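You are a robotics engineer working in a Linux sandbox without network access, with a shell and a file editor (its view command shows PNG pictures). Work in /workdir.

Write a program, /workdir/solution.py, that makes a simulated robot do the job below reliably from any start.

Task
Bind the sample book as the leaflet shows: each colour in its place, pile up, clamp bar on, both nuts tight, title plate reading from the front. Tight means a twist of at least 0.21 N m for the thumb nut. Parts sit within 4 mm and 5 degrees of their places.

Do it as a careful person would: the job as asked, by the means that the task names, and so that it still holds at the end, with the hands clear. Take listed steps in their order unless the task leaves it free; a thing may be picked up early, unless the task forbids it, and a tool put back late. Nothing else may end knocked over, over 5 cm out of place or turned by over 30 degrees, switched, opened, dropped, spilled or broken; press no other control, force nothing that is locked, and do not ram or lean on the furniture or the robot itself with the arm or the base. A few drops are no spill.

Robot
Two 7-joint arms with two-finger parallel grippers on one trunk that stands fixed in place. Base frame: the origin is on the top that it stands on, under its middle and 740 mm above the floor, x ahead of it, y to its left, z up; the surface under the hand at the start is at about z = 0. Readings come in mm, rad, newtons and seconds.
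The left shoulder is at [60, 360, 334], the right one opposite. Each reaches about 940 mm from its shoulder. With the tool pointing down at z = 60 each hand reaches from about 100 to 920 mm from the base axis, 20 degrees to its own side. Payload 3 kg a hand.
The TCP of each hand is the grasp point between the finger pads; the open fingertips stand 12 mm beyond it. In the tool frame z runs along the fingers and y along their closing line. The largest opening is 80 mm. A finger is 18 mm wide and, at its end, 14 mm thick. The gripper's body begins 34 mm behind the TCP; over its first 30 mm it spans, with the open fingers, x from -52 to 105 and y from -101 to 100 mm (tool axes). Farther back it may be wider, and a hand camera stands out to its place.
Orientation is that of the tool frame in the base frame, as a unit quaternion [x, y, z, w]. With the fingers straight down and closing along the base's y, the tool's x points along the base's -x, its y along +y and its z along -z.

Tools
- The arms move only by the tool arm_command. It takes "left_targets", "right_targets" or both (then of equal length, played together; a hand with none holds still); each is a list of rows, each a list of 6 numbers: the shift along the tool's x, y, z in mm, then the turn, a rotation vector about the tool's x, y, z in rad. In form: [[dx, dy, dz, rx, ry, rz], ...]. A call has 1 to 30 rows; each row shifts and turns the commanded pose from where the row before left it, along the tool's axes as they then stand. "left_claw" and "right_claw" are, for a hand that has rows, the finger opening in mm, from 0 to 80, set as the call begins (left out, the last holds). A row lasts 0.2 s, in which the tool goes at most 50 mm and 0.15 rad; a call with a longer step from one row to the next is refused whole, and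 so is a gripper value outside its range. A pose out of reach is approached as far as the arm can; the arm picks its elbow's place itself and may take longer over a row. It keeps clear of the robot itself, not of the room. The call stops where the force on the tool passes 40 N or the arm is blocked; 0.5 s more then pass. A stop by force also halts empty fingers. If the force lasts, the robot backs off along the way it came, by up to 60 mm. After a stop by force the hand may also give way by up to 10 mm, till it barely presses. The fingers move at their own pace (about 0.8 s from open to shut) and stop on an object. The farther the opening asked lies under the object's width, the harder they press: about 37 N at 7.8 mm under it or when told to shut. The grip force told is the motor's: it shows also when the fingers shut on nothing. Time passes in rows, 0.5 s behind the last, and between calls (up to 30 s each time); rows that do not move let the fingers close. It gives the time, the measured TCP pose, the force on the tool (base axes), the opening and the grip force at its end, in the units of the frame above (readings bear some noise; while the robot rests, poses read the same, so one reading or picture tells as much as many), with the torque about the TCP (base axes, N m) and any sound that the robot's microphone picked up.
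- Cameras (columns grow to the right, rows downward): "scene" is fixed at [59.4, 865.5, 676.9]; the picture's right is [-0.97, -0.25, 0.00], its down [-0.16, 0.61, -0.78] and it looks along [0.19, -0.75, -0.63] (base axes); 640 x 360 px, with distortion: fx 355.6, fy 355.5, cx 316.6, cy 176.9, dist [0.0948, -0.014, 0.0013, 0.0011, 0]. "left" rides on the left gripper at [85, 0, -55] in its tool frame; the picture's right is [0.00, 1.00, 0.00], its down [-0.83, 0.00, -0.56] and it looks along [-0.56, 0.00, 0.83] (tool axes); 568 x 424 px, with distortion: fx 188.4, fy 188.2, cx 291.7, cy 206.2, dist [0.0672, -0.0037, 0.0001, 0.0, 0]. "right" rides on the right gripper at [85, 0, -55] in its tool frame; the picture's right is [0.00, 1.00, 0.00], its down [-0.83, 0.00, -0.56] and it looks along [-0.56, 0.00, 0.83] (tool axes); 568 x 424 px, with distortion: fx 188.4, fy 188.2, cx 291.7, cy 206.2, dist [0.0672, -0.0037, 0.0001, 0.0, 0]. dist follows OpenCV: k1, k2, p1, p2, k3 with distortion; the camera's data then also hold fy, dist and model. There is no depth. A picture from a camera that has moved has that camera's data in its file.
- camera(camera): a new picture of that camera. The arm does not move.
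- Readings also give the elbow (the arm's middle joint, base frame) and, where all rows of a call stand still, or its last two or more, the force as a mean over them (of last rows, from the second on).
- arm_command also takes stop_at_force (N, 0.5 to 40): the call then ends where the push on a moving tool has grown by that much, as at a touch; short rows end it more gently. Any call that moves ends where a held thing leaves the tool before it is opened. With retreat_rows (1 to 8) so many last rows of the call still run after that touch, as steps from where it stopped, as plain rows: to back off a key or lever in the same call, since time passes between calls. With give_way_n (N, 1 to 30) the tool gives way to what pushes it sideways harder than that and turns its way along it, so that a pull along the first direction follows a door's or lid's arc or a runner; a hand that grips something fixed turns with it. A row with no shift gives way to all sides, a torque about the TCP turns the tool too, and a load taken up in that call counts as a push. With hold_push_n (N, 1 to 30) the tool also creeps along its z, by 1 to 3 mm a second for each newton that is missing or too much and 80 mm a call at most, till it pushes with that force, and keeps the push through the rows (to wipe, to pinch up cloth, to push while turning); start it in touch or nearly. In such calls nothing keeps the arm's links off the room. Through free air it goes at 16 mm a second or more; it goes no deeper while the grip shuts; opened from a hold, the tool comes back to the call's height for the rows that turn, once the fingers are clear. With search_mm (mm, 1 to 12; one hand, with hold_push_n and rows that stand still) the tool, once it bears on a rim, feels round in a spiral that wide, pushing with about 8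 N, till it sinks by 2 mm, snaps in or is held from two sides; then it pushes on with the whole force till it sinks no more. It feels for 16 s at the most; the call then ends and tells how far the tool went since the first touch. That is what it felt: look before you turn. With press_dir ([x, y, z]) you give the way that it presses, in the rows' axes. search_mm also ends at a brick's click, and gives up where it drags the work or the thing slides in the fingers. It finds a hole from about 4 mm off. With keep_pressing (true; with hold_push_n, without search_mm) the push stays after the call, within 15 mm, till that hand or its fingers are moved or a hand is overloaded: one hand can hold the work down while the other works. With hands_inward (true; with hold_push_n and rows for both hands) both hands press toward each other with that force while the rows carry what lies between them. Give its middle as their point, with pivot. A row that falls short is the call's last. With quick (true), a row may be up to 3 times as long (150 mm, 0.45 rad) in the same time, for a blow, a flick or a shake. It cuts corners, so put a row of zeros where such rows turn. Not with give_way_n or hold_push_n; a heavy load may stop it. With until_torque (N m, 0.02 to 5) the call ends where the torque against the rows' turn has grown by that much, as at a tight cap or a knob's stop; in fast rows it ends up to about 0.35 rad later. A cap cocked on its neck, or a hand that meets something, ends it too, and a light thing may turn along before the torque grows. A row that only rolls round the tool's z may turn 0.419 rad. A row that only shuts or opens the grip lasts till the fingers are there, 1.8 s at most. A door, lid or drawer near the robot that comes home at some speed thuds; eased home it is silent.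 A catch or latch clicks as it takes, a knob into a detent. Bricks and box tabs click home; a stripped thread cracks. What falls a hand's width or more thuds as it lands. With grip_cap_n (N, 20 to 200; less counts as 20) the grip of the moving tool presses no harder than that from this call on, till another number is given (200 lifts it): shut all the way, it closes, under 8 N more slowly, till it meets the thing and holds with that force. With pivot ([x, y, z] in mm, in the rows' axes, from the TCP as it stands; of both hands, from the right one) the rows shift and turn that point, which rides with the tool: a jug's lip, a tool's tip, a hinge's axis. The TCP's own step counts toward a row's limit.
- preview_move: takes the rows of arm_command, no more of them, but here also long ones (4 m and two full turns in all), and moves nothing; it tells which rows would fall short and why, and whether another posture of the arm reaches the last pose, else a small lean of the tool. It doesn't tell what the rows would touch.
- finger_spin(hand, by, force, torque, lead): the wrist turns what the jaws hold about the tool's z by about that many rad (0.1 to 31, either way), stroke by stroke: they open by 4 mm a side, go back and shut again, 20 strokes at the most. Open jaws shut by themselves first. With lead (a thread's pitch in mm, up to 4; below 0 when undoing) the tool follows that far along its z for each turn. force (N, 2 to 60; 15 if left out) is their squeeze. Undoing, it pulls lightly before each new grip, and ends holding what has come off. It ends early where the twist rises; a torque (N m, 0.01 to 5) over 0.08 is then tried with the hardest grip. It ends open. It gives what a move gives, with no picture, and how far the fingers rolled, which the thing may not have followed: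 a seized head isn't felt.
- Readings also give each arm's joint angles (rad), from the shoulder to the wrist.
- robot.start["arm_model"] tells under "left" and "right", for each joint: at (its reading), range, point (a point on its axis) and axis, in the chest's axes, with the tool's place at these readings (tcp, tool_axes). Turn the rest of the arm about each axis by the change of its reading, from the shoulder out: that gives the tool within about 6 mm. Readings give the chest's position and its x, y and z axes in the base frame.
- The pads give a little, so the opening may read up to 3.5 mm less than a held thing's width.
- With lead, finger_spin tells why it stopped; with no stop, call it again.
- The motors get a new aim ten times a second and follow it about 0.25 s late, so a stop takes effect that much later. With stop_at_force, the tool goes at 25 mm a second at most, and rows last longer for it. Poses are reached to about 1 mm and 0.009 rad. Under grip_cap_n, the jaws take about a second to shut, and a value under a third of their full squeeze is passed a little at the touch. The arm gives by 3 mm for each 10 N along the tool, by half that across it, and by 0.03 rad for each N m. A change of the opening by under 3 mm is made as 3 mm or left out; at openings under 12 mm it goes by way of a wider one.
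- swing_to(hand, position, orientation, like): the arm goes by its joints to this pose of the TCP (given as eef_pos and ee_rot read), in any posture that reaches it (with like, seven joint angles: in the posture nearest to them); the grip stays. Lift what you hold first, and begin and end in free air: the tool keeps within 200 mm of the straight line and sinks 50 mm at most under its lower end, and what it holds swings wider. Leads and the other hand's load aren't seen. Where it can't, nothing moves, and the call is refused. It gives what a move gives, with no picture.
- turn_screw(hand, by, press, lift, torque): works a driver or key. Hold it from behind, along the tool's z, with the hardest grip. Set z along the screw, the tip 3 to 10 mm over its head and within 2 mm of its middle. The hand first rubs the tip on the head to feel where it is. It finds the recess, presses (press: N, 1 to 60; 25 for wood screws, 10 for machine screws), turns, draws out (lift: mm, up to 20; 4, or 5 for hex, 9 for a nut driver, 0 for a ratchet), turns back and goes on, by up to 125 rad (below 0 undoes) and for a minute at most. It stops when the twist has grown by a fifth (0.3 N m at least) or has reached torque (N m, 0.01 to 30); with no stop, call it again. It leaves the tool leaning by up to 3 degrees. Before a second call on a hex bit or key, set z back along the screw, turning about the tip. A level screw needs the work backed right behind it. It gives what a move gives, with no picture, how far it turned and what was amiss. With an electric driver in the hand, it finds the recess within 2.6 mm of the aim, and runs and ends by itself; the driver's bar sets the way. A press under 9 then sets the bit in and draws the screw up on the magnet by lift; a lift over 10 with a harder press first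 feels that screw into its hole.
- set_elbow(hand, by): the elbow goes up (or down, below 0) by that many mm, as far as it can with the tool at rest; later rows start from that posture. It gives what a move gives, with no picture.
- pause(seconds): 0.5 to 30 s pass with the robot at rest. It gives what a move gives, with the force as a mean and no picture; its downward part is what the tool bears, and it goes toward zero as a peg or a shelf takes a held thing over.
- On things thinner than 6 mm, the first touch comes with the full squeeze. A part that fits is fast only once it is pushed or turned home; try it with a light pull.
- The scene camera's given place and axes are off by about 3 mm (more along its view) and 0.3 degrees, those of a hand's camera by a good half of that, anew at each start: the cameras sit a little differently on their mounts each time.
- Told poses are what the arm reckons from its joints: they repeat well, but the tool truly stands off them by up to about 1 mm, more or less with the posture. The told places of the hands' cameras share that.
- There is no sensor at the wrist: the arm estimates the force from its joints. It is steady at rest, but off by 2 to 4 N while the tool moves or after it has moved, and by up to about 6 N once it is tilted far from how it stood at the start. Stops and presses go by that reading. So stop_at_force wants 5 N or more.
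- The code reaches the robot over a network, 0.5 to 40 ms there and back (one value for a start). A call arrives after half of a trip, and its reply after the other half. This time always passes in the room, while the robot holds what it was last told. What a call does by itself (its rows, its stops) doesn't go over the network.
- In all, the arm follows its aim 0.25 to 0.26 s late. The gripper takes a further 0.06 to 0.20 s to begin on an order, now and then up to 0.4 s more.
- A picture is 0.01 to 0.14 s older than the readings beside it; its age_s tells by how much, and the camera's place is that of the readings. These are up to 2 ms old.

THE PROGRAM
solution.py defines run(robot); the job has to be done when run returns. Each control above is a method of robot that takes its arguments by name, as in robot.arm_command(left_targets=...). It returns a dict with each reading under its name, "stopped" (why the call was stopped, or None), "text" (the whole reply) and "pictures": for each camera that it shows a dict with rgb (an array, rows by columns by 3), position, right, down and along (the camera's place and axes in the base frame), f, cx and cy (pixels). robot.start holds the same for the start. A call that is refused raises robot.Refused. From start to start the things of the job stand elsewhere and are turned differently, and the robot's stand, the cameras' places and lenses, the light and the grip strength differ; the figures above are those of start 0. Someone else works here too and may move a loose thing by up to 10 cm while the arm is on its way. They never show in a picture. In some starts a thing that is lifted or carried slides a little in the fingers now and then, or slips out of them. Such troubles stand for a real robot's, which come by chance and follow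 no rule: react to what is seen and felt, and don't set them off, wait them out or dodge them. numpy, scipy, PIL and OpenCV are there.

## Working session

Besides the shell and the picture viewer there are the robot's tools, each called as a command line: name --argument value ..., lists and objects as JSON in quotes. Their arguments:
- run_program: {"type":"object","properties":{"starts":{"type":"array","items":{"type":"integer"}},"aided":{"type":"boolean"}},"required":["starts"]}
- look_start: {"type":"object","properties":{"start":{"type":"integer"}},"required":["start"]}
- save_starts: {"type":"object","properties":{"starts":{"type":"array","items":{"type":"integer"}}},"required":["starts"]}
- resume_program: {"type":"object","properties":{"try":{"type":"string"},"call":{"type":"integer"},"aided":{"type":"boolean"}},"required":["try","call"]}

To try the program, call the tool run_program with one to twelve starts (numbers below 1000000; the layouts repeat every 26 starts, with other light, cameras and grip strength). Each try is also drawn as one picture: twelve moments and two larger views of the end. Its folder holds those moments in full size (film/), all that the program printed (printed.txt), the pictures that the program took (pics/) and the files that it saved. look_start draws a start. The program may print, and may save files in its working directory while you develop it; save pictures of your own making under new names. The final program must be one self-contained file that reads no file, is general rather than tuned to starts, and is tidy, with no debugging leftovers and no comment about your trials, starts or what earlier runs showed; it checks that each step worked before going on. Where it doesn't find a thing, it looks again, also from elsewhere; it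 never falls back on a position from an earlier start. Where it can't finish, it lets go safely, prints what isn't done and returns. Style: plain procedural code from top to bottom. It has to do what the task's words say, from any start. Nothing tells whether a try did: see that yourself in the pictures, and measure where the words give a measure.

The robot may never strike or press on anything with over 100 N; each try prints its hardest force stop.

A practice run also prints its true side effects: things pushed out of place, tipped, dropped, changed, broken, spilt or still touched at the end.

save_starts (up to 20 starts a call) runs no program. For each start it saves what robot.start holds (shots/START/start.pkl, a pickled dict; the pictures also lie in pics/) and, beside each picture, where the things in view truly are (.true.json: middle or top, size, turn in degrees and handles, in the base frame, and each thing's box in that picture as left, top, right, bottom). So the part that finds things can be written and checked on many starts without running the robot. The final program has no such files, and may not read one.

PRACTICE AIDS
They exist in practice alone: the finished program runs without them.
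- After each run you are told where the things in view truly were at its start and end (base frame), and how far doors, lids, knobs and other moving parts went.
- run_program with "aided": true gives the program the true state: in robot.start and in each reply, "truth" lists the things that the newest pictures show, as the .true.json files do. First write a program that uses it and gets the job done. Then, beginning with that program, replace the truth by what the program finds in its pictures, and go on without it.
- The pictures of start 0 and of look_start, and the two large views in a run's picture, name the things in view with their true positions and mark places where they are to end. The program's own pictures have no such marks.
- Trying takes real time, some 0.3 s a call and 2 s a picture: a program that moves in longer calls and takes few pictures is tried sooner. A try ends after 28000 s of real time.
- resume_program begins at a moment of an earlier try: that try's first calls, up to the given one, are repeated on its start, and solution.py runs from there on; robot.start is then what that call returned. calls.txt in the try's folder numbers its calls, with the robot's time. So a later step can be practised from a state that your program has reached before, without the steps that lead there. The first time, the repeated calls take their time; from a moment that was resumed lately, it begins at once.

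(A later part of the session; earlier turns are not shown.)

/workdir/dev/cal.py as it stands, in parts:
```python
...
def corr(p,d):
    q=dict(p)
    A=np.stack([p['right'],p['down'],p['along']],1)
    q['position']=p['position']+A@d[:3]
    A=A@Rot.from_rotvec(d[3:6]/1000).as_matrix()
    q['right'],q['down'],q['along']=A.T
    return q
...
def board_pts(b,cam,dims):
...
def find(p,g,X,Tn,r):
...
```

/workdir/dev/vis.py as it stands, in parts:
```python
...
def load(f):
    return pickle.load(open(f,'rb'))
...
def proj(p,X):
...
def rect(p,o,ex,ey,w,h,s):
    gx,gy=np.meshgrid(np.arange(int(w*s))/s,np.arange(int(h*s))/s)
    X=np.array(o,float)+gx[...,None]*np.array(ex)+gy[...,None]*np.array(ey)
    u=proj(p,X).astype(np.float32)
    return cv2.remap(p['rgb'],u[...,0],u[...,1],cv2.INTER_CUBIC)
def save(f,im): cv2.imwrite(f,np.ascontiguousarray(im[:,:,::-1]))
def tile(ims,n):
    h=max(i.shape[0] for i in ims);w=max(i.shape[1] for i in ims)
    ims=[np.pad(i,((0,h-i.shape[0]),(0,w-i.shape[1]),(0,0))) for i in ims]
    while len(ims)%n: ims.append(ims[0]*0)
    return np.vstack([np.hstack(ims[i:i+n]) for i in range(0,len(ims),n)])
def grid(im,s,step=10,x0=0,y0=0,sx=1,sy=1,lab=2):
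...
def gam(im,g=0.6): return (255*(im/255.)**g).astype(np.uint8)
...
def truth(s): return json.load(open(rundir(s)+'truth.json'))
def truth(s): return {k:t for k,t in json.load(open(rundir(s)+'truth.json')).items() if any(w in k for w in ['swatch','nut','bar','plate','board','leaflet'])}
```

View /workdir/dev/a.png

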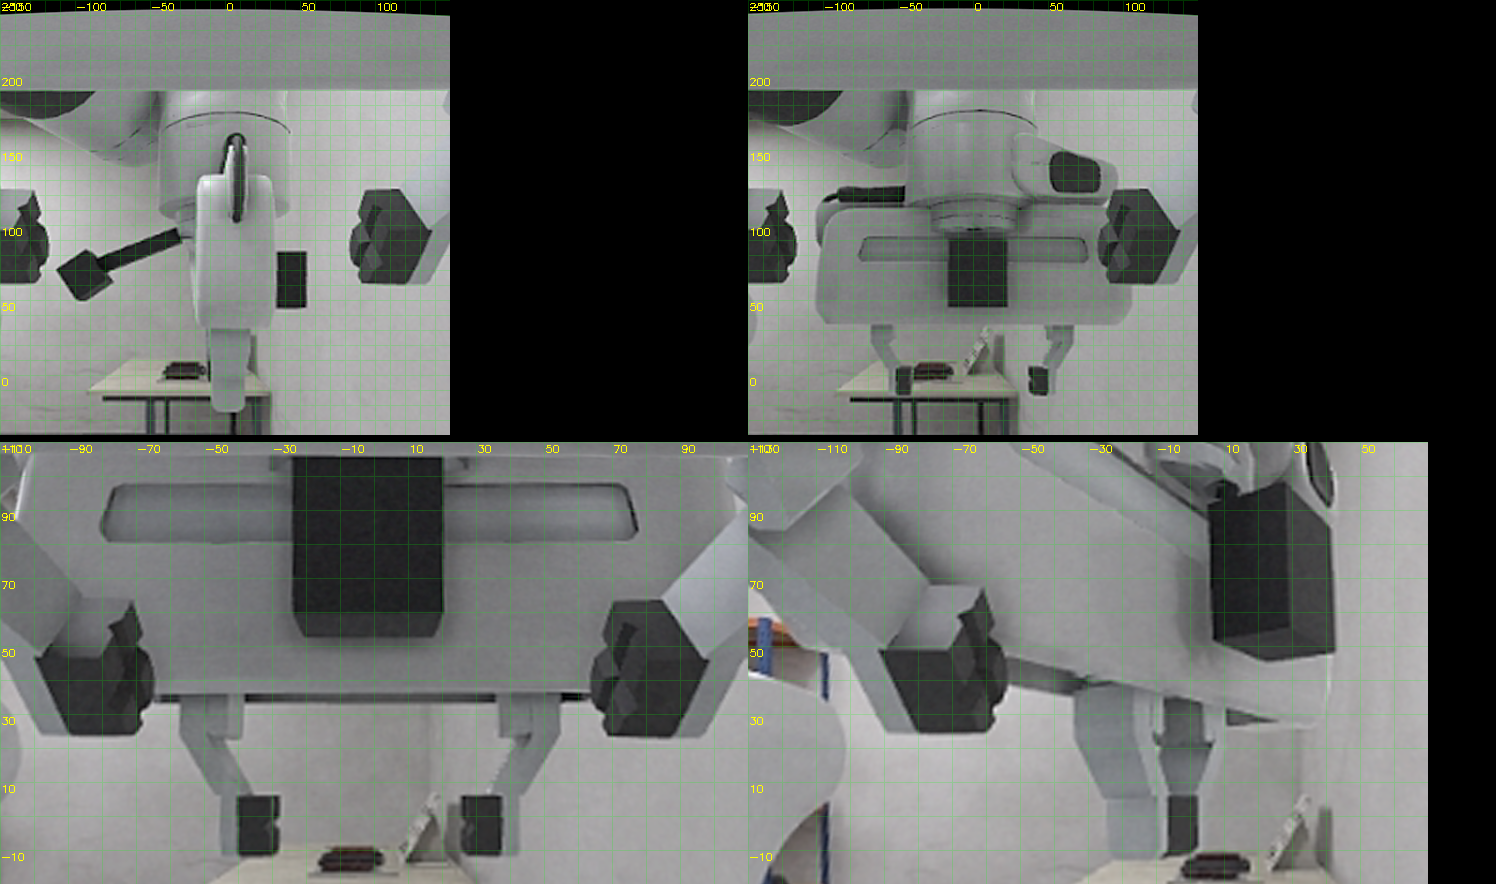

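View /workdir/dev/b.png

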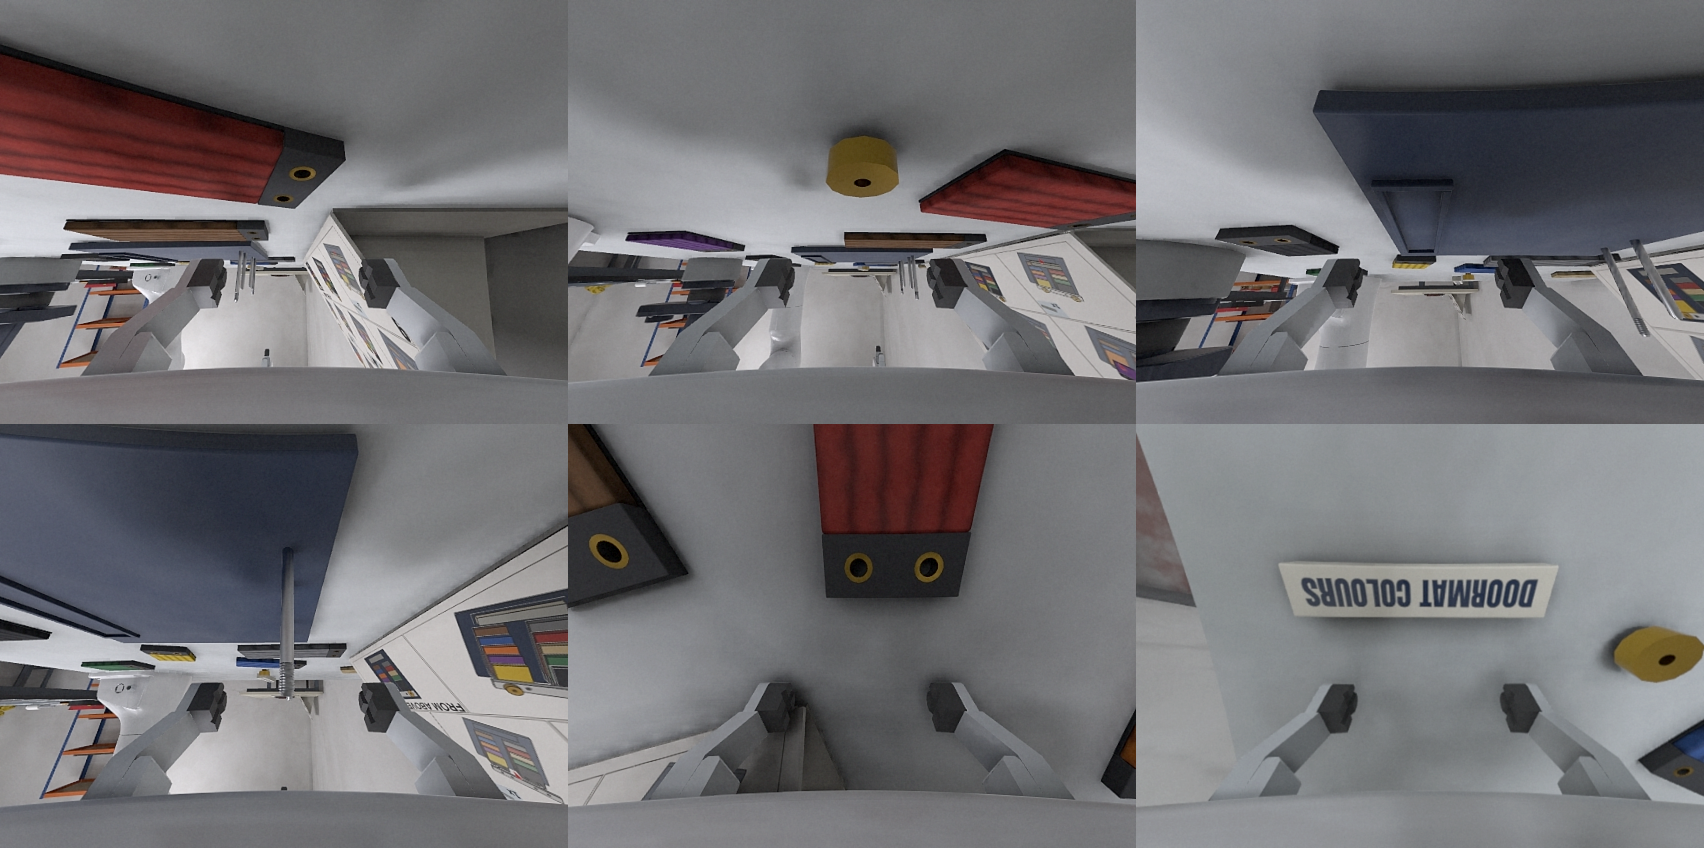

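```bash
cd /workdir && ls && ls dev && cat dev/vis.py && cat dev/base1.py
```

```text
dev
pics
runs
shots
solution.py
start0
a.png
b.png
base0.py
base1.py
cal.py
cols.pkl
cols.py
l0.png
m0.png
m1.png
m2.png
reach.py
tab.py
vis.py
import numpy as np, cv2, pickle, json
def load(f):
    return pickle.load(open(f,'rb'))
def loadpng(f):
    p=json.load(open(f.replace('.png','.json')))
    p={k:(np.array(v) if isinstance(v,list) else v) for k,v in p.items()}
    p['rgb']=cv2.imread(f)[:,:,::-1].copy(); return p
def proj(p,X):
    X=np.asarray(X,float)
    d=X-p['position']
    z=d@p['along'];x=d@p['right']/z;y=d@p['down']/z
    k1,k2,p1,p2,k3=p['dist'];r2=x*x+y*y
    k=1+k1*r2+k2*r2*r2+k3*r2**3
    xd=x*k+2*p1*x*y+p2*(r2+2*x*x);yd=y*k+p1*(r2+2*y*y)+2*p2*x*y
    u=np.stack([p['f']*xd+p['cx'],p['fy']*yd+p['cy']],-1)
    u[(z<=0)|(r2>6)]=-1000
    return u
def rect(p,o,ex,ey,w,h,s):
    gx,gy=np.meshgrid(np.arange(int(w*s))/s,np.arange(int(h*s))/s)
    X=np.array(o,float)+gx[...,None]*np.array(ex)+gy[...,None]*np.array(ey)
    u=proj(p,X).astype(np.float32)
    return cv2.remap(p['rgb'],u[...,0],u[...,1],cv2.INTER_CUBIC)
def save(f,im): cv2.imwrite(f,np.ascontiguousarray(im[:,:,::-1]))
def tile(ims,n):
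    h=max(i.shape[0] for i in ims);w=max(i.shape[1] for i in ims)
    ims=[np.pad(i,((0,h-i.shape[0]),(0,w-i.shape[1]),(0,0))) for i in ims]
    while len(ims)%n: ims.append(ims[0]*0)
    return np.vstack([np.hstack(ims[i:i+n]) for i in range(0,len(ims),n)])
def grid(im,s,step=10,x0=0,y0=0,sx=1,sy=1,lab=2):
    im=im.copy();h,w=im.shape[:2];ov=im.copy()
    for k,i in enumerate(np.arange(0,w/s,step)):
        cv2.line(ov,(int(i*s),0),(int(i*s),h),(0,255,0),1)
        if k%lab==0: cv2.putText(im,str(int(x0+sx*i)),(int(i*s)+1,10),0,0.35,(255,255,0)); cv2.putText(ov,str(int(x0+sx*i)),(int(i*s)+1,10),0,0.35,(255,255,0))
    for k,i in enumerate(np.arange(0,h/s,step)):
        cv2.line(ov,(0,int(i*s)),(w,int(i*s)),(0,255,0),1)
        if k%lab==0: cv2.putText(im,str(int(y0+sy*i)),(1,int(i*s)+10),0,0.35,(255,255,0)); cv2.putText(ov,str(int(y0+sy*i)),(1,int(i*s)+10),0,0.35,(255,255,0))
    return cv2.addWeighted(im,0.8,ov,0.2,0)
def gam(im,g=0.6): return (255*(im/255.)**g).astype(np.uint8)
def top(p,xc,yc,w,h,z,s,step=10):
    im=rect(p,[xc+h/2,yc+w/2,z],[0,-1,0],[-1,0,0],w,h,s)
    return grid(gam(im),s,step,-w/2,h/2,1,-1)
import glob
def rundir(s): return sorted(glob.glob(f'/workdir/runs/00[789]_start{s}'))[0]+'/'
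def truth(s): return json.load(open(rundir(s)+'truth.json'))
def truth(s): return {k:t for k,t in json.load(open(rundir(s)+'truth.json')).items() if any(w in k for w in ['swatch','nut','bar','plate','board','leaflet'])}
import numpy as np, pickle, json, time
from scipy.spatial.transform import Rotation as Rot
S={}
LOG=open('log.txt','w')
def log(*a): print(*a,file=LOG,flush=True)
SH={'left':np.array([60,360.]),'right':np.array([60,-360.])}
def note(r):
    S['r']=r
    return r
def pose(h):
    r=S['r']
    return np.array(r[h+'_eef_pos'],float), Rot.from_quat(r[h+'_ee_rot']).as_matrix()
def down(yaw=0.,pitch=0.):
    R0=np.diag([-1.,1,-1])
    return Rot.from_euler('z',yaw,degrees=True).as_matrix()@R0@Rot.from_euler('y',pitch,degrees=True).as_matrix()
def rows_through(poses,step=45,turn=0.14):
    rows=[]
    for (p0,R0),(p1,R1) in zip(poses,poses[1:]):
        rv=Rot.from_matrix(R0.T@R1).as_rotvec()
        n=int(max(1,np.ceil(np.linalg.norm(p1-p0)/step),np.ceil(np.linalg.norm(rv)/turn)))
        R=R0
        for i in range(n):
            rows.append(list(R.T@(p1-p0)/n)+list(rv/n))
            R=R@Rot.from_rotvec(rv/n).as_matrix()
    return [[float(x) for x in r] for r in rows]
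def wrap(a,lo=-180): return (a-lo)%360+lo
def tocyl(h,p,R):
    d=p[:2]-SH[h];th=np.degrees(np.arctan2(d[1],d[0]))
    y=R[:,1];yaw=np.degrees(np.arctan2(-y[0],y[1]))
    pitch=np.degrees(np.arctan2(R[2,0],-R[2,2]))
    return np.array([np.hypot(*d),th,p[2],wrap(yaw-th,-225 if h=='left' else -135),pitch])
def fromcyl(h,c):
    t=np.radians(c[1])
    return np.array([*(SH[h]+c[0]*np.array([np.cos(t),np.sin(t)])),c[2]]),down(c[1]+c[3],c[4])
def arc(h,c0,c1,n=None):
    d=np.abs(c1-c0)
    n=n or int(max(1,np.ceil(max(np.linalg.norm([d[0],d[2],np.radians(d[1])*max(c0[0],c1[0])])/44,np.hypot(abs(c1[1]+c1[3]-c0[1]-c0[3]),d[4])/7.8))))
    return [fromcyl(h,c0+(c1-c0)*k/n) for k in range(1,n+1)]
def play(robot,h,poses,step=45,**kw):
    rows=rows_through([pose(h)]+poses,step)
    for i in range(0,len(rows),30):
        r=note(robot.arm_command(**{h+'_targets':rows[i:i+30]},**kw))
        if r['stopped']: break
    p1,R1=pose(h);p,R=poses[-1]
    log('go',h,np.round(p,1),'err',np.round(p1-p,1),np.round(Rot.from_matrix(R1@R.T).as_rotvec(),3),'stop',r['stopped'],'q',r[h+'_joint angles'],'F',r[h+'_wrist_force'],'gap',r[h+'_finger_gap'],'clk',r['clock'])
    return r
def go(robot,h,p,R,**kw): return play(robot,h,[(np.array(p,float),R)],**kw)
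def goc(robot,h,c,**kw): return play(robot,h,arc(h,tocyl(h,*pose(h)),np.array(c,float)),**kw)
def shot(robot,h,name):
    r=robot.camera(camera=h)
    pickle.dump({'pic':r['pictures'][h],'r':{k:v for k,v in S['r'].items() if k!='pictures'},'truth':r.get('truth')},open(name+'.pkl','wb'))
    return r
```

```bash
cd /workdir && cat dev/cal.py && cat solution.py | tail -80 && ls runs | head -80 && nproc && free -g
```

```text
from vis import *
from scipy.optimize import least_squares
from scipy.spatial.transform import Rotation as Rot
def corr(p,d):
    q=dict(p)
    A=np.stack([p['right'],p['down'],p['along']],1)
    q['position']=p['position']+A@d[:3]
    A=A@Rot.from_rotvec(d[3:6]/1000).as_matrix()
    q['right'],q['down'],q['along']=A.T
    return q
def samp(g,u):
    return cv2.remap(g,u[...,0].astype(np.float32),u[...,1].astype(np.float32),cv2.INTER_CUBIC)
def gmask(u):
    x=np.abs(u[:,0]-291);y=u[:,1]
    return (u[:,0]>6)&(u[:,0]<561)&(y>6)&(y<355)&~((y>248)&(x>65)&(x<120+(y-248)*1.2))
def board_pts(b,cam,dims):
    W,L,T=dims
    c,s=np.cos(b[2]/1000),np.sin(b[2]/1000);R=np.array([[c,-s,0],[s,c,0],[0,0,1]])
    o=np.array([b[0],b[1],b[3]]);cl=R.T@(cam-o)
    X=[];N=[]
    for n,h,l in [((1,0),L/2,W/2),((-1,0),L/2,W/2),((0,1),W/2,L/2),((0,-1),W/2,L/2)]:
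        n=np.array([*n,0.]);t=np.array([-n[1],n[0],0])
        z=0 if cl@n>h+0 else T
        a=np.linspace(-1,1,40)[:,None]*(l-8)
        X.append(n*h+a*t+[0,0,z]);N.append(np.tile(t,(40,1)))
    return np.vstack(X)@R.T+o,np.vstack(N)@R.T
def find(p,g,X,Tn,r):
    u=proj(p,X);v=proj(p,X+Tn*.5)-u
    n=np.stack([v[:,1],-v[:,0]],1);n/=np.linalg.norm(n,axis=1,keepdims=True)+1e-9
    out=proj(p,X+np.cross(Tn,[0,0,1])*.5)-u
    n*=np.sign((n*out).sum(1))[:,None]
    s=np.arange(-r-1,r+1.01,.25)
    t=np.stack([-n[:,1],n[:,0]],1)
    pr=sum(samp(g,u[:,None]+s[None,:,None]*n[:,None]+k*t[:,None]) for k in (-1,0,1))/3
    gr=pr[:,4:]-pr[:,:-4];ss=s[2:-2]
    i=gr[:,1:-1].argmax(1)+1;k=np.arange(len(i))
    a,b,c=gr[k,i-1],gr[k,i],gr[k,i+1]
    off=ss[i]+.25*np.clip((a-c)/(2*(a-2*b+c)-1e-9),-1,1)
    ok=gmask(u)&(b>6)
    return u+off[:,None]*n,n,ok
if __name__=='__main__':
  import sys
  D='../runs/005_start1/'
  sets={'a':[D+'cal%d.pkl'%i for i in range(6)],'b':[D+n+'.pkl' for n in ['cal0','cal1','cal2','cal3','cal4','cal5','pole0','pole1','post0','post1','post2']]+['../runs/004_start1/board%d.pkl'%i for i in range(3)]}
  for name,free in [('a',0),('a',1),('b',0),('b',1),('b',2)]:
    Ps=[load(f)['pic'] for f in sets[name]]
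    G=[cv2.GaussianBlur(p['rgb'].astype(np.float32).mean(2),(0,0),.6) for p in Ps]
    x=np.array([0,0,0,0,0,0,340,85,0,0,190,220,8.])
    fr=[0,1,2,3,4,5,6,7,8]+([9,12] if free>=1 else [])+([10,11] if free==2 else [])
    for r in [8,4,2,2]:
        ms=[find(corr(p,x[:6]),g,*board_pts(x[6:10],p['position'],x[10:]),r) for p,g in zip(Ps,G)]
        def res(y,sep=False):
            z=x.copy();z[fr]=y
            o=[(((proj(corr(p,z[:6]),board_pts(z[6:10],p['position'],z[10:])[0])-m[0])*m[1]).sum(1))*m[2] for p,m in zip(Ps,ms)]
            return o if sep else np.concatenate(o)
        s=least_squares(res,x[fr],loss='cauchy',f_scale=r/6);x[fr]=s.x
    print(name,free,np.round(x,2))
    if name=='b' and free==2 or name=='a' and free==1:
      for o,m in zip(res(s.x,1),ms):
        print('   ',[ (round(float(np.median(o[i*40:i*40+40][m[2][i*40:i*40+40]])),2) if m[2][i*40:i*40+40].sum()>5 else None) for i in range(4)],round(float(np.median(np.abs(o[m[2]]))),2))
import numpy as np, pickle, json, time
from scipy.spatial.transform import Rotation as Rot
S={}
LOG=open('log.txt','w')
def log(*a): print(*a,file=LOG,flush=True)
SH={'left':np.array([60,360.]),'right':np.array([60,-360.])}
def note(r):
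    S['r']=r
    return r
def pose(h):
    r=S['r']
    return np.array(r[h+'_eef_pos'],float), Rot.from_quat(r[h+'_ee_rot']).as_matrix()
def down(yaw=0.,pitch=0.):
    R0=np.diag([-1.,1,-1])
    return Rot.from_euler('z',yaw,degrees=True).as_matrix()@R0@Rot.from_euler('y',pitch,degrees=True).as_matrix()
def rows_through(poses,step=45,turn=0.14):
    rows=[]
    for (p0,R0),(p1,R1) in zip(poses,poses[1:]):
        rv=Rot.from_matrix(R0.T@R1).as_rotvec()
        n=int(max(1,np.ceil(np.linalg.norm(p1-p0)/step),np.ceil(np.linalg.norm(rv)/turn)))
        R=R0
        for i in range(n):
            rows.append(list(R.T@(p1-p0)/n)+list(rv/n))
            R=R@Rot.from_rotvec(rv/n).as_matrix()
    return [[float(x) for x in r] for r in rows]
def wrap(a,lo=-180): return (a-lo)%360+lo
def tocyl(h,p,R):
    d=p[:2]-SH[h];th=np.degrees(np.arctan2(d[1],d[0]))
    y=R[:,1];yaw=np.degrees(np.arctan2(-y[0],y[1]))
    pitch=np.degrees(np.arctan2(R[2,0],-R[2,2]))
    return np.array([np.hypot(*d),th,p[2],wrap(yaw-th,-225 if h=='left' else -135),pitch])
def fromcyl(h,c):
    t=np.radians(c[1])
    return np.array([*(SH[h]+c[0]*np.array([np.cos(t),np.sin(t)])),c[2]]),down(c[1]+c[3],c[4])
def arc(h,c0,c1,n=None):
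    d=np.abs(c1-c0)
    n=n or int(max(1,np.ceil(max(np.linalg.norm([d[0],d[2],np.radians(d[1])*max(c0[0],c1[0])])/44,np.hypot(abs(c1[1]+c1[3]-c0[1]-c0[3]),d[4])/7.8))))
    return [fromcyl(h,c0+(c1-c0)*k/n) for k in range(1,n+1)]
def play(robot,h,poses,step=45,**kw):
    rows=rows_through([pose(h)]+poses,step)
    for i in range(0,len(rows),30):
        r=note(robot.arm_command(**{h+'_targets':rows[i:i+30]},**kw))
        if r['stopped']: break
    p1,R1=pose(h);p,R=poses[-1]
    log('go',h,np.round(p,1),'err',np.round(p1-p,1),np.round(Rot.from_matrix(R1@R.T).as_rotvec(),3),'stop',r['stopped'],'q',r[h+'_joint angles'],'F',r[h+'_wrist_force'],'gap',r[h+'_finger_gap'],'clk',r['clock'])
    return r
def go(robot,h,p,R,**kw): return play(robot,h,[(np.array(p,float),R)],**kw)
def goc(robot,h,c,**kw): return play(robot,h,arc(h,tocyl(h,*pose(h)),np.array(c,float)),**kw)
def shot(robot,h,name):
    r=robot.camera(camera=h)
    pickle.dump({'pic':r['pictures'][h],'r':{k:v for k,v in S['r'].items() if k!='pictures'},'truth':r.get('truth')},open(name+'.pkl','wb'))
    return r
def campose(cpos,yaw,pitch):
    R=down(yaw,pitch)
    return np.array(cpos,float)-R@np.array([85,0,-55.]),R
def run(robot):
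    note(robot.start)
    h='left'
    go(robot,'right',[600,-240,350],down())
    go(robot,'right',[420,-150,300],down())
    go(robot,h,[450,250,330],down(-60))
    go(robot,h,*campose([400,130,340],-90,-45))
    shot(robot,h,'hand0')
    go(robot,'right',[420,-150,300],down(90))
    shot(robot,h,'hand1')
    go(robot,'right',[420,-150,300],down(90),right_claw=56)
    go(robot,h,*campose([420,30,310],-90,-45))
    shot(robot,h,'hand2')
    go(robot,'right',[420,-150,300],down(0),right_claw=0)
    shot(robot,h,'hand3')
    go(robot,'right',[420,-400,300],down(0),right_claw=80)
    go(robot,h,[450,250,250],down(-90))
    for i,(c,yaw,pt) in enumerate([([505,430,110],-90,0),([505,430,50],-90,-35),([505,430,110],-90,0),([337,480,110],-90,0),([337,480,50],-90,-35),([337,480,110],-90,0),([420,440,110],-40,0),([462,350,90],-19,0),([500,335,90],-19,15),([380,380,90],-19,0),([380,380,130],-19,0),([300,230,130],-90,0),([260,215,55],-90,-30),([260,215,130],-90,0),([254,85,110],-90,20),([254,85,140],-90,20),([390,160,150],-60,0),([430,190,130],-90,0),([430,215,80],-90,-35),([430,215,150],-90,0)]):
        go(robot,h,*campose(c,yaw,pt))
        shot(robot,h,'g%d'%i)
    go(robot,'right',*campose([333,-404,100],12,10))
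    shot(robot,'right','plate')
002_start1
004_start1
005_start1
006_start0
006_start2
007_start26
007_start27
007_start28
007_start29
007_start30
007_start31
007_start32
007_start33
007_start34
008_start35
008_start36
008_start37
008_start38
008_start39
008_start40
008_start41
008_start42
008_start43
009_start44
009_start45
009_start46
009_start47
009_start48
009_start49
009_start50
009_start51
010_start32
2
               total        used        free      shared  buff/cache   available
Mem:               3           0           3           0           0           3
Swap:              0           0           0
```

View /workdir/start0/pics/000_scene.png

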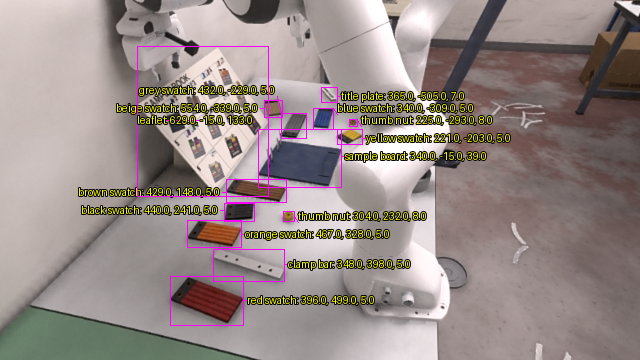

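```bash
cd /workdir/dev && python3 -c "
from vis import *
for k,t in truth(32).items(): print(k,t)
ims=[gam(load('../runs/010_start32/g%d.pkl'%i)['pic']['rgb']) for i in [0,1,3,4,7,8,11,12,14,16,17,18]]
save('a.png',tile(ims,3))
"
```

```text
grey swatch {'name': 'grey swatch', 'centre': [431.0, -79.0, 5.0], 'size': [56.0, 160.0, 9.0], 'yaw': -86.0, 'tilt': 0, 'foot_top_z': [0.0, 9.0]}
brown swatch {'name': 'brown swatch', 'centre': [397.0, 240.0, 5.0], 'size': [56.0, 160.0, 9.0], 'yaw': -92.0, 'tilt': 0, 'foot_top_z': [0.0, 9.0]}
red swatch {'name': 'red swatch', 'centre': [450.0, 367.0, 5.0], 'size': [56.0, 138.0, 9.0], 'yaw': -109.0, 'tilt': 0, 'foot_top_z': [0.0, 9.0]}
blue swatch {'name': 'blue swatch', 'centre': [387.0, -176.0, 5.0], 'size': [56.0, 138.0, 9.0], 'yaw': -105.0, 'tilt': 0, 'foot_top_z': [0.0, 9.0]}
beige swatch {'name': 'beige swatch', 'centre': [610.0, -245.0, 5.0], 'size': [56.0, 116.0, 9.0], 'yaw': -71.0, 'tilt': 0, 'foot_top_z': [0.0, 9.0]}
orange swatch {'name': 'orange swatch', 'centre': [623.0, 476.0, 5.0], 'size': [56.0, 116.0, 9.0], 'yaw': -105.0, 'tilt': 0, 'foot_top_z': [0.0, 9.0]}
green swatch {'name': 'green swatch', 'centre': [86.0, -183.0, 5.0], 'size': [56.0, 94.0, 9.0], 'yaw': -86.0, 'tilt': 0, 'foot_top_z': [0.0, 9.0]}
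purple swatch {'name': 'purple swatch', 'centre': [135.0, 234.0, 5.0], 'size': [56.0, 94.0, 9.0], 'yaw': -176.0, 'tilt': 0, 'foot_top_z': [0.0, 9.0]}
black swatch {'name': 'black swatch', 'centre': [130.0, 33.0, 5.0], 'size': [56.0, 72.0, 9.0], 'yaw': 5.0, 'tilt': 0, 'foot_top_z': [0.0, 9.0]}
yellow swatch {'name': 'yellow swatch', 'centre': [237.0, -90.0, 5.0], 'size': [56.0, 72.0, 9.0], 'yaw': -15.0, 'tilt': 0, 'foot_top_z': [0.0, 9.0]}
clamp bar {'name': 'clamp bar', 'centre': [341.0, 514.0, 5.0], 'size': [170.0, 24.0, 10.0], 'yaw': -1.0, 'tilt': 0, 'foot_top_z': [0.0, 10.0]}
title plate {'name': 'title plate', 'centre': [353.0, -404.0, 7.0], 'size': [120.0, 24.0, 13.0], 'yaw': -78.0, 'tilt': 0, 'foot_top_z': [0.0, 13.0]}
thumb nutTrue {'name': 'thumb nut', 'centre': [337.0, 415.0, 8.0], 'size': [28.0, 28.0, 15.0], 'yaw': 148.0, 'tilt': 0, 'foot_top_z': [0.0, 15.0]}
thumb nutFalse {'name': 'thumb nut', 'centre': [361.0, -279.0, 8.0], 'size': [28.0, 28.0, 15.0], 'yaw': 18.0, 'tilt': 0, 'foot_top_z': [0.0, 15.0]}
leaflet {'name': 'leaflet', 'centre': [629.0, 85.0, 133.0], 'size': [420.0, 193.0, 265.0], 'yaw': -90.0, 'tilt': 0, 'foot_top_z': [0.0, 265.0]}
sample board {'name': 'sample board', 'centre': [340.0, 85.0, 39.0], 'size': [190.0, 220.0, 79.0], 'yaw': -90.0, 'tilt': 0, 'foot_top_z': [0.0, 79.0]}
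```

View /workdir/dev/a.png

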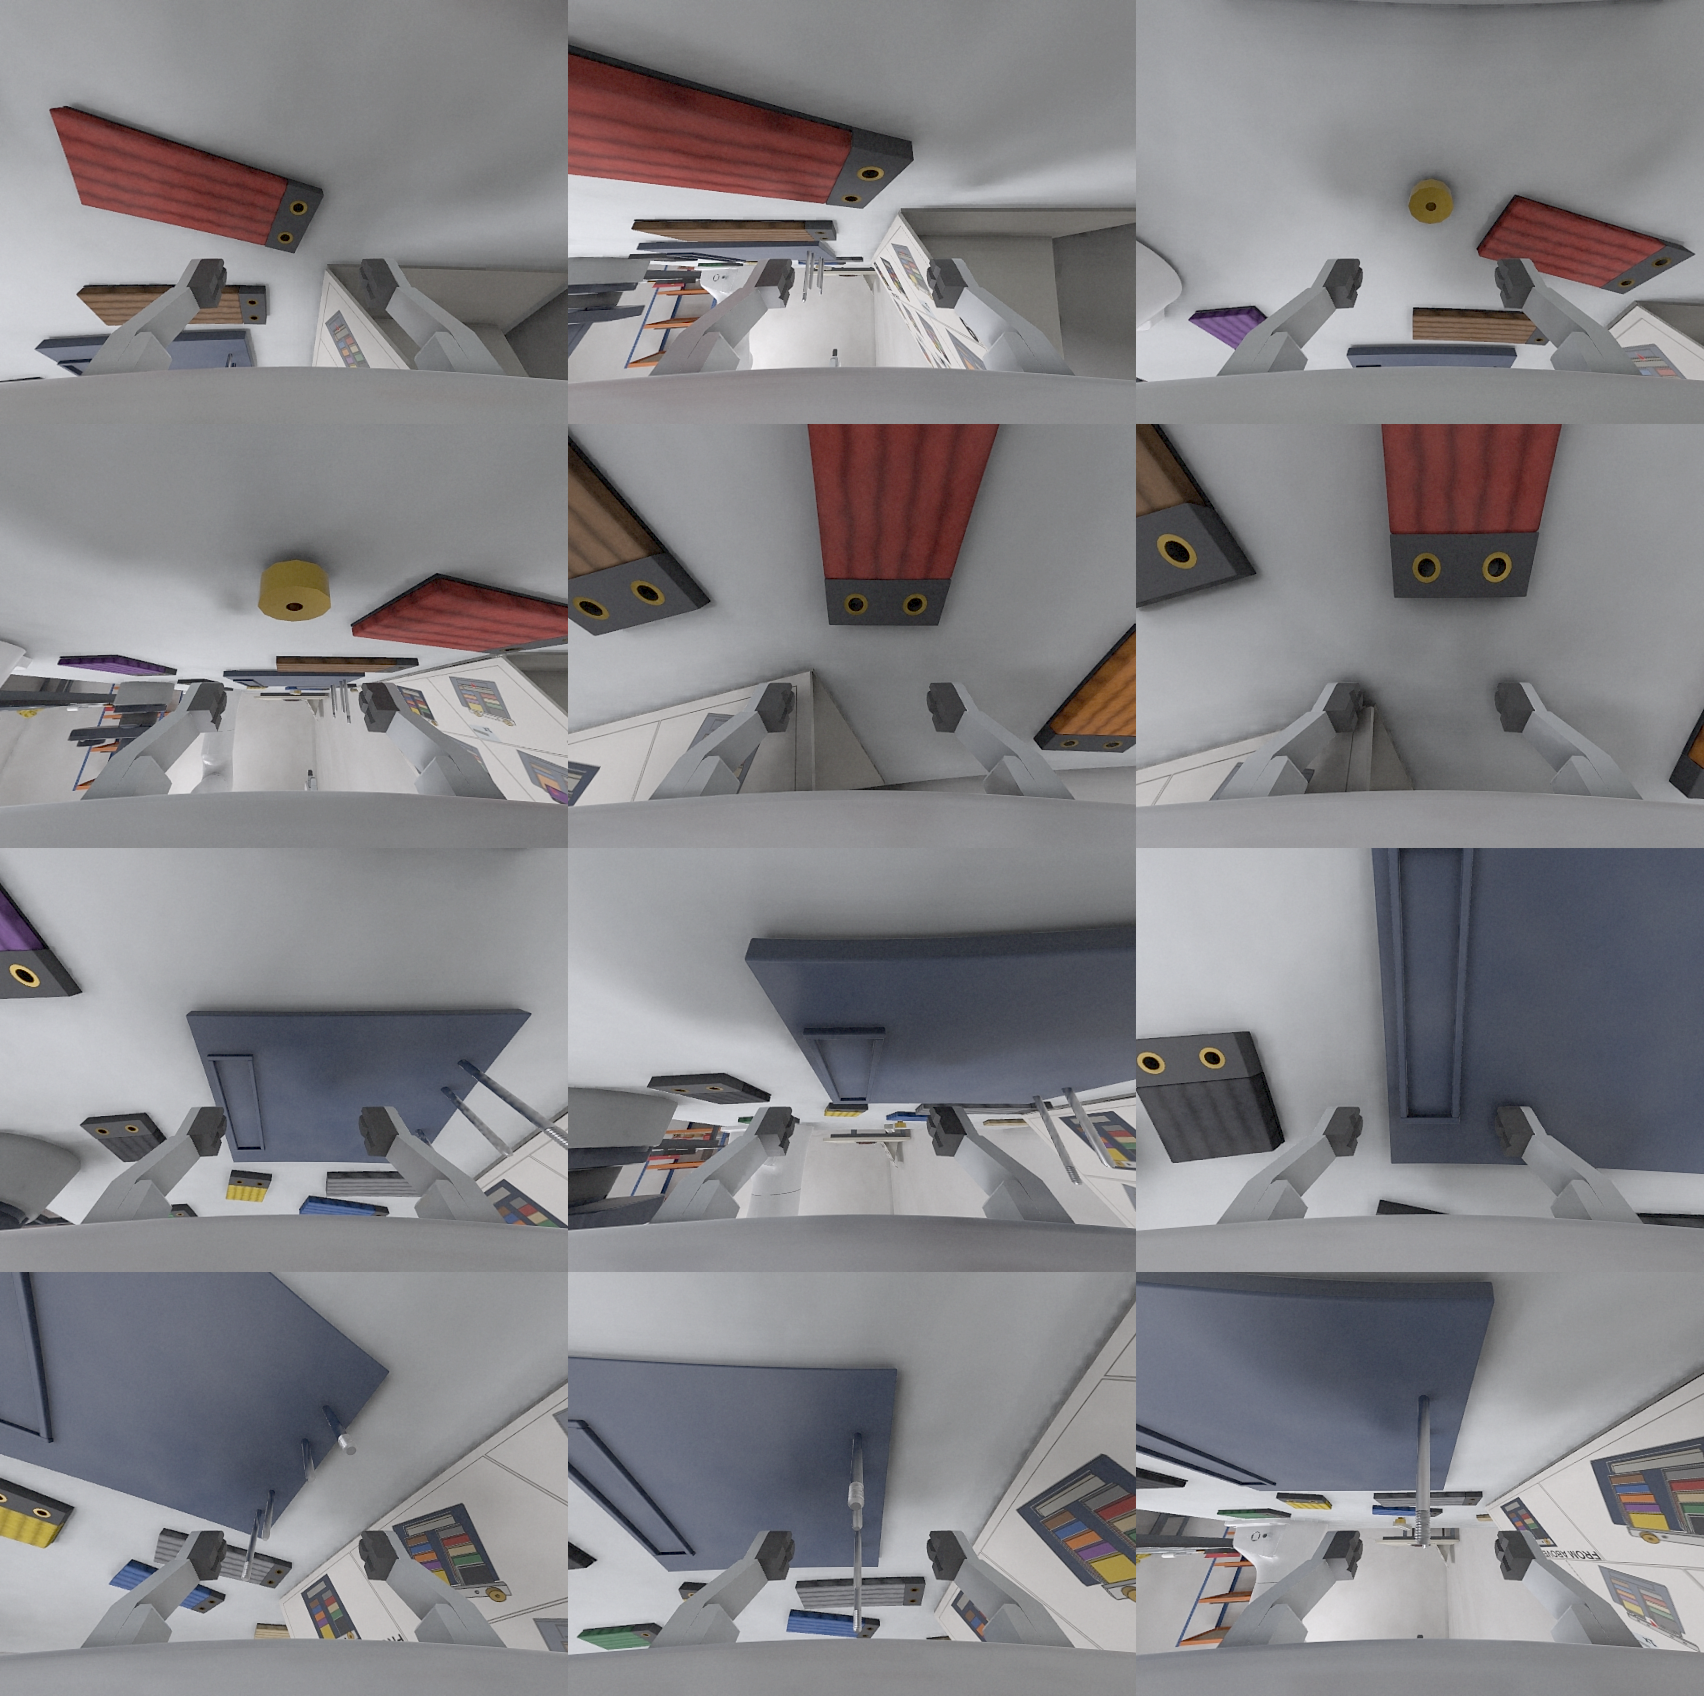

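```bash
cd /workdir/dev && cat > meas.py <<'E'
from cal import *
D='../runs/010_start32/'
names=['g11','g12','g13','g14','g15','g16','g17','g18','g19']
Ps=[load(D+n+'.pkl')['pic'] for n in names]
G=[cv2.GaussianBlur(p['rgb'].astype(np.float32).mean(2),(0,0),.6) for p in Ps]
x=np.array([0,0,0,0,0,0,340,85,0,0,190,220,8.])
fr=[0,1,2,3,4,5,6,7,8,9,12]
for r in [10,6,3,2,2]:
    ms=[find(corr(p,x[:6]),g,*board_pts(x[6:10],p['position'],x[10:]),r) for p,g in zip(Ps,G)]
    def res(y,sep=False):
        z=x.copy();z[fr]=y
        o=[(((proj(corr(p,z[:6]),board_pts(z[6:10],p['position'],z[10:])[0])-m[0])*m[1]).sum(1))*m[2] for p,m in zip(Ps,ms)]
        return o if sep else np.concatenate(o)
    s=least_squares(res,x[fr],loss='cauchy',f_scale=r/6);x[fr]=s.x
print(np.round(x,2))
for o,m in zip(res(s.x,1),ms):
    print('   ',[ (round(float(np.median(o[i*40:i*40+40][m[2][i*40:i*40+40]])),2) if m[2][i*40:i*40+40].sum()>5 else None) for i in range(4)])
np.save('c32.npy',x)
def P(n): return corr(load(D+n+'.pkl')['pic'],x[:6])
bx,by=x[6:8];z0=x[9]
ims=[]
p=P('g12');c=p['position'];print(c)
ims.append(grid(gam(rect(p,[bx-115,by+95,z0+20],[1,0,0],[0,0,-1],60,25,12)),12,2,-115,20,1,-1,5))
p=P('g18');c=p['position'];print(c)
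ims.append(grid(gam(rect(p,[bx+55,by+95,z0+20],[1,0,0],[0,0,-1],60,25,12)),12,2,55,20,1,-1,5))
for n in ['g14','g15']:
  p=P(n);print(p['position'])
  ims.append(grid(gam(rect(p,[bx-115,by+70,z0+x[12]+2],[1,0,0],[0,-1,0],60,30,12)),12,2,-115,70,1,-1,5))
  ims.append(grid(gam(rect(p,[bx-115,by-40,z0+x[12]+2],[1,0,0],[0,-1,0],60,30,12)),12,2,-115,-40,1,-1,5))
save('a.png',tile(ims,2))
E
python3 meas.py
```

```text
[-1.0700e+00 -3.5000e-01  2.7000e-01  6.0000e-02  7.9000e-01  1.2000e+00
  3.3908e+02  8.4280e+01 -1.7100e+00  1.5500e+00  1.9000e+02  2.2000e+02
  8.2000e+00]
    [-0.0, -0.26, -0.31, -0.05]
    [0.38, -0.03, 1.03, 0.01]
    [-0.28, 0.02, 0.22, -0.06]
    [None, -0.13, None, 0.04]
    [None, 0.43, None, 0.74]
    [-0.05, None, -0.04, -0.1]
    [-0.22, -0.14, 0.36, 0.04]
    [0.17, -1.33, -0.11, 0.08]
    [0.34, 0.1, -1.11, 0.67]
[259.23199003 214.21330646  54.75839481]
[429.52790703 215.07705189  79.97732542]
[252.12845931  85.07676559 109.5561834 ]
[253.42844329  85.67483929 139.65450844]
```

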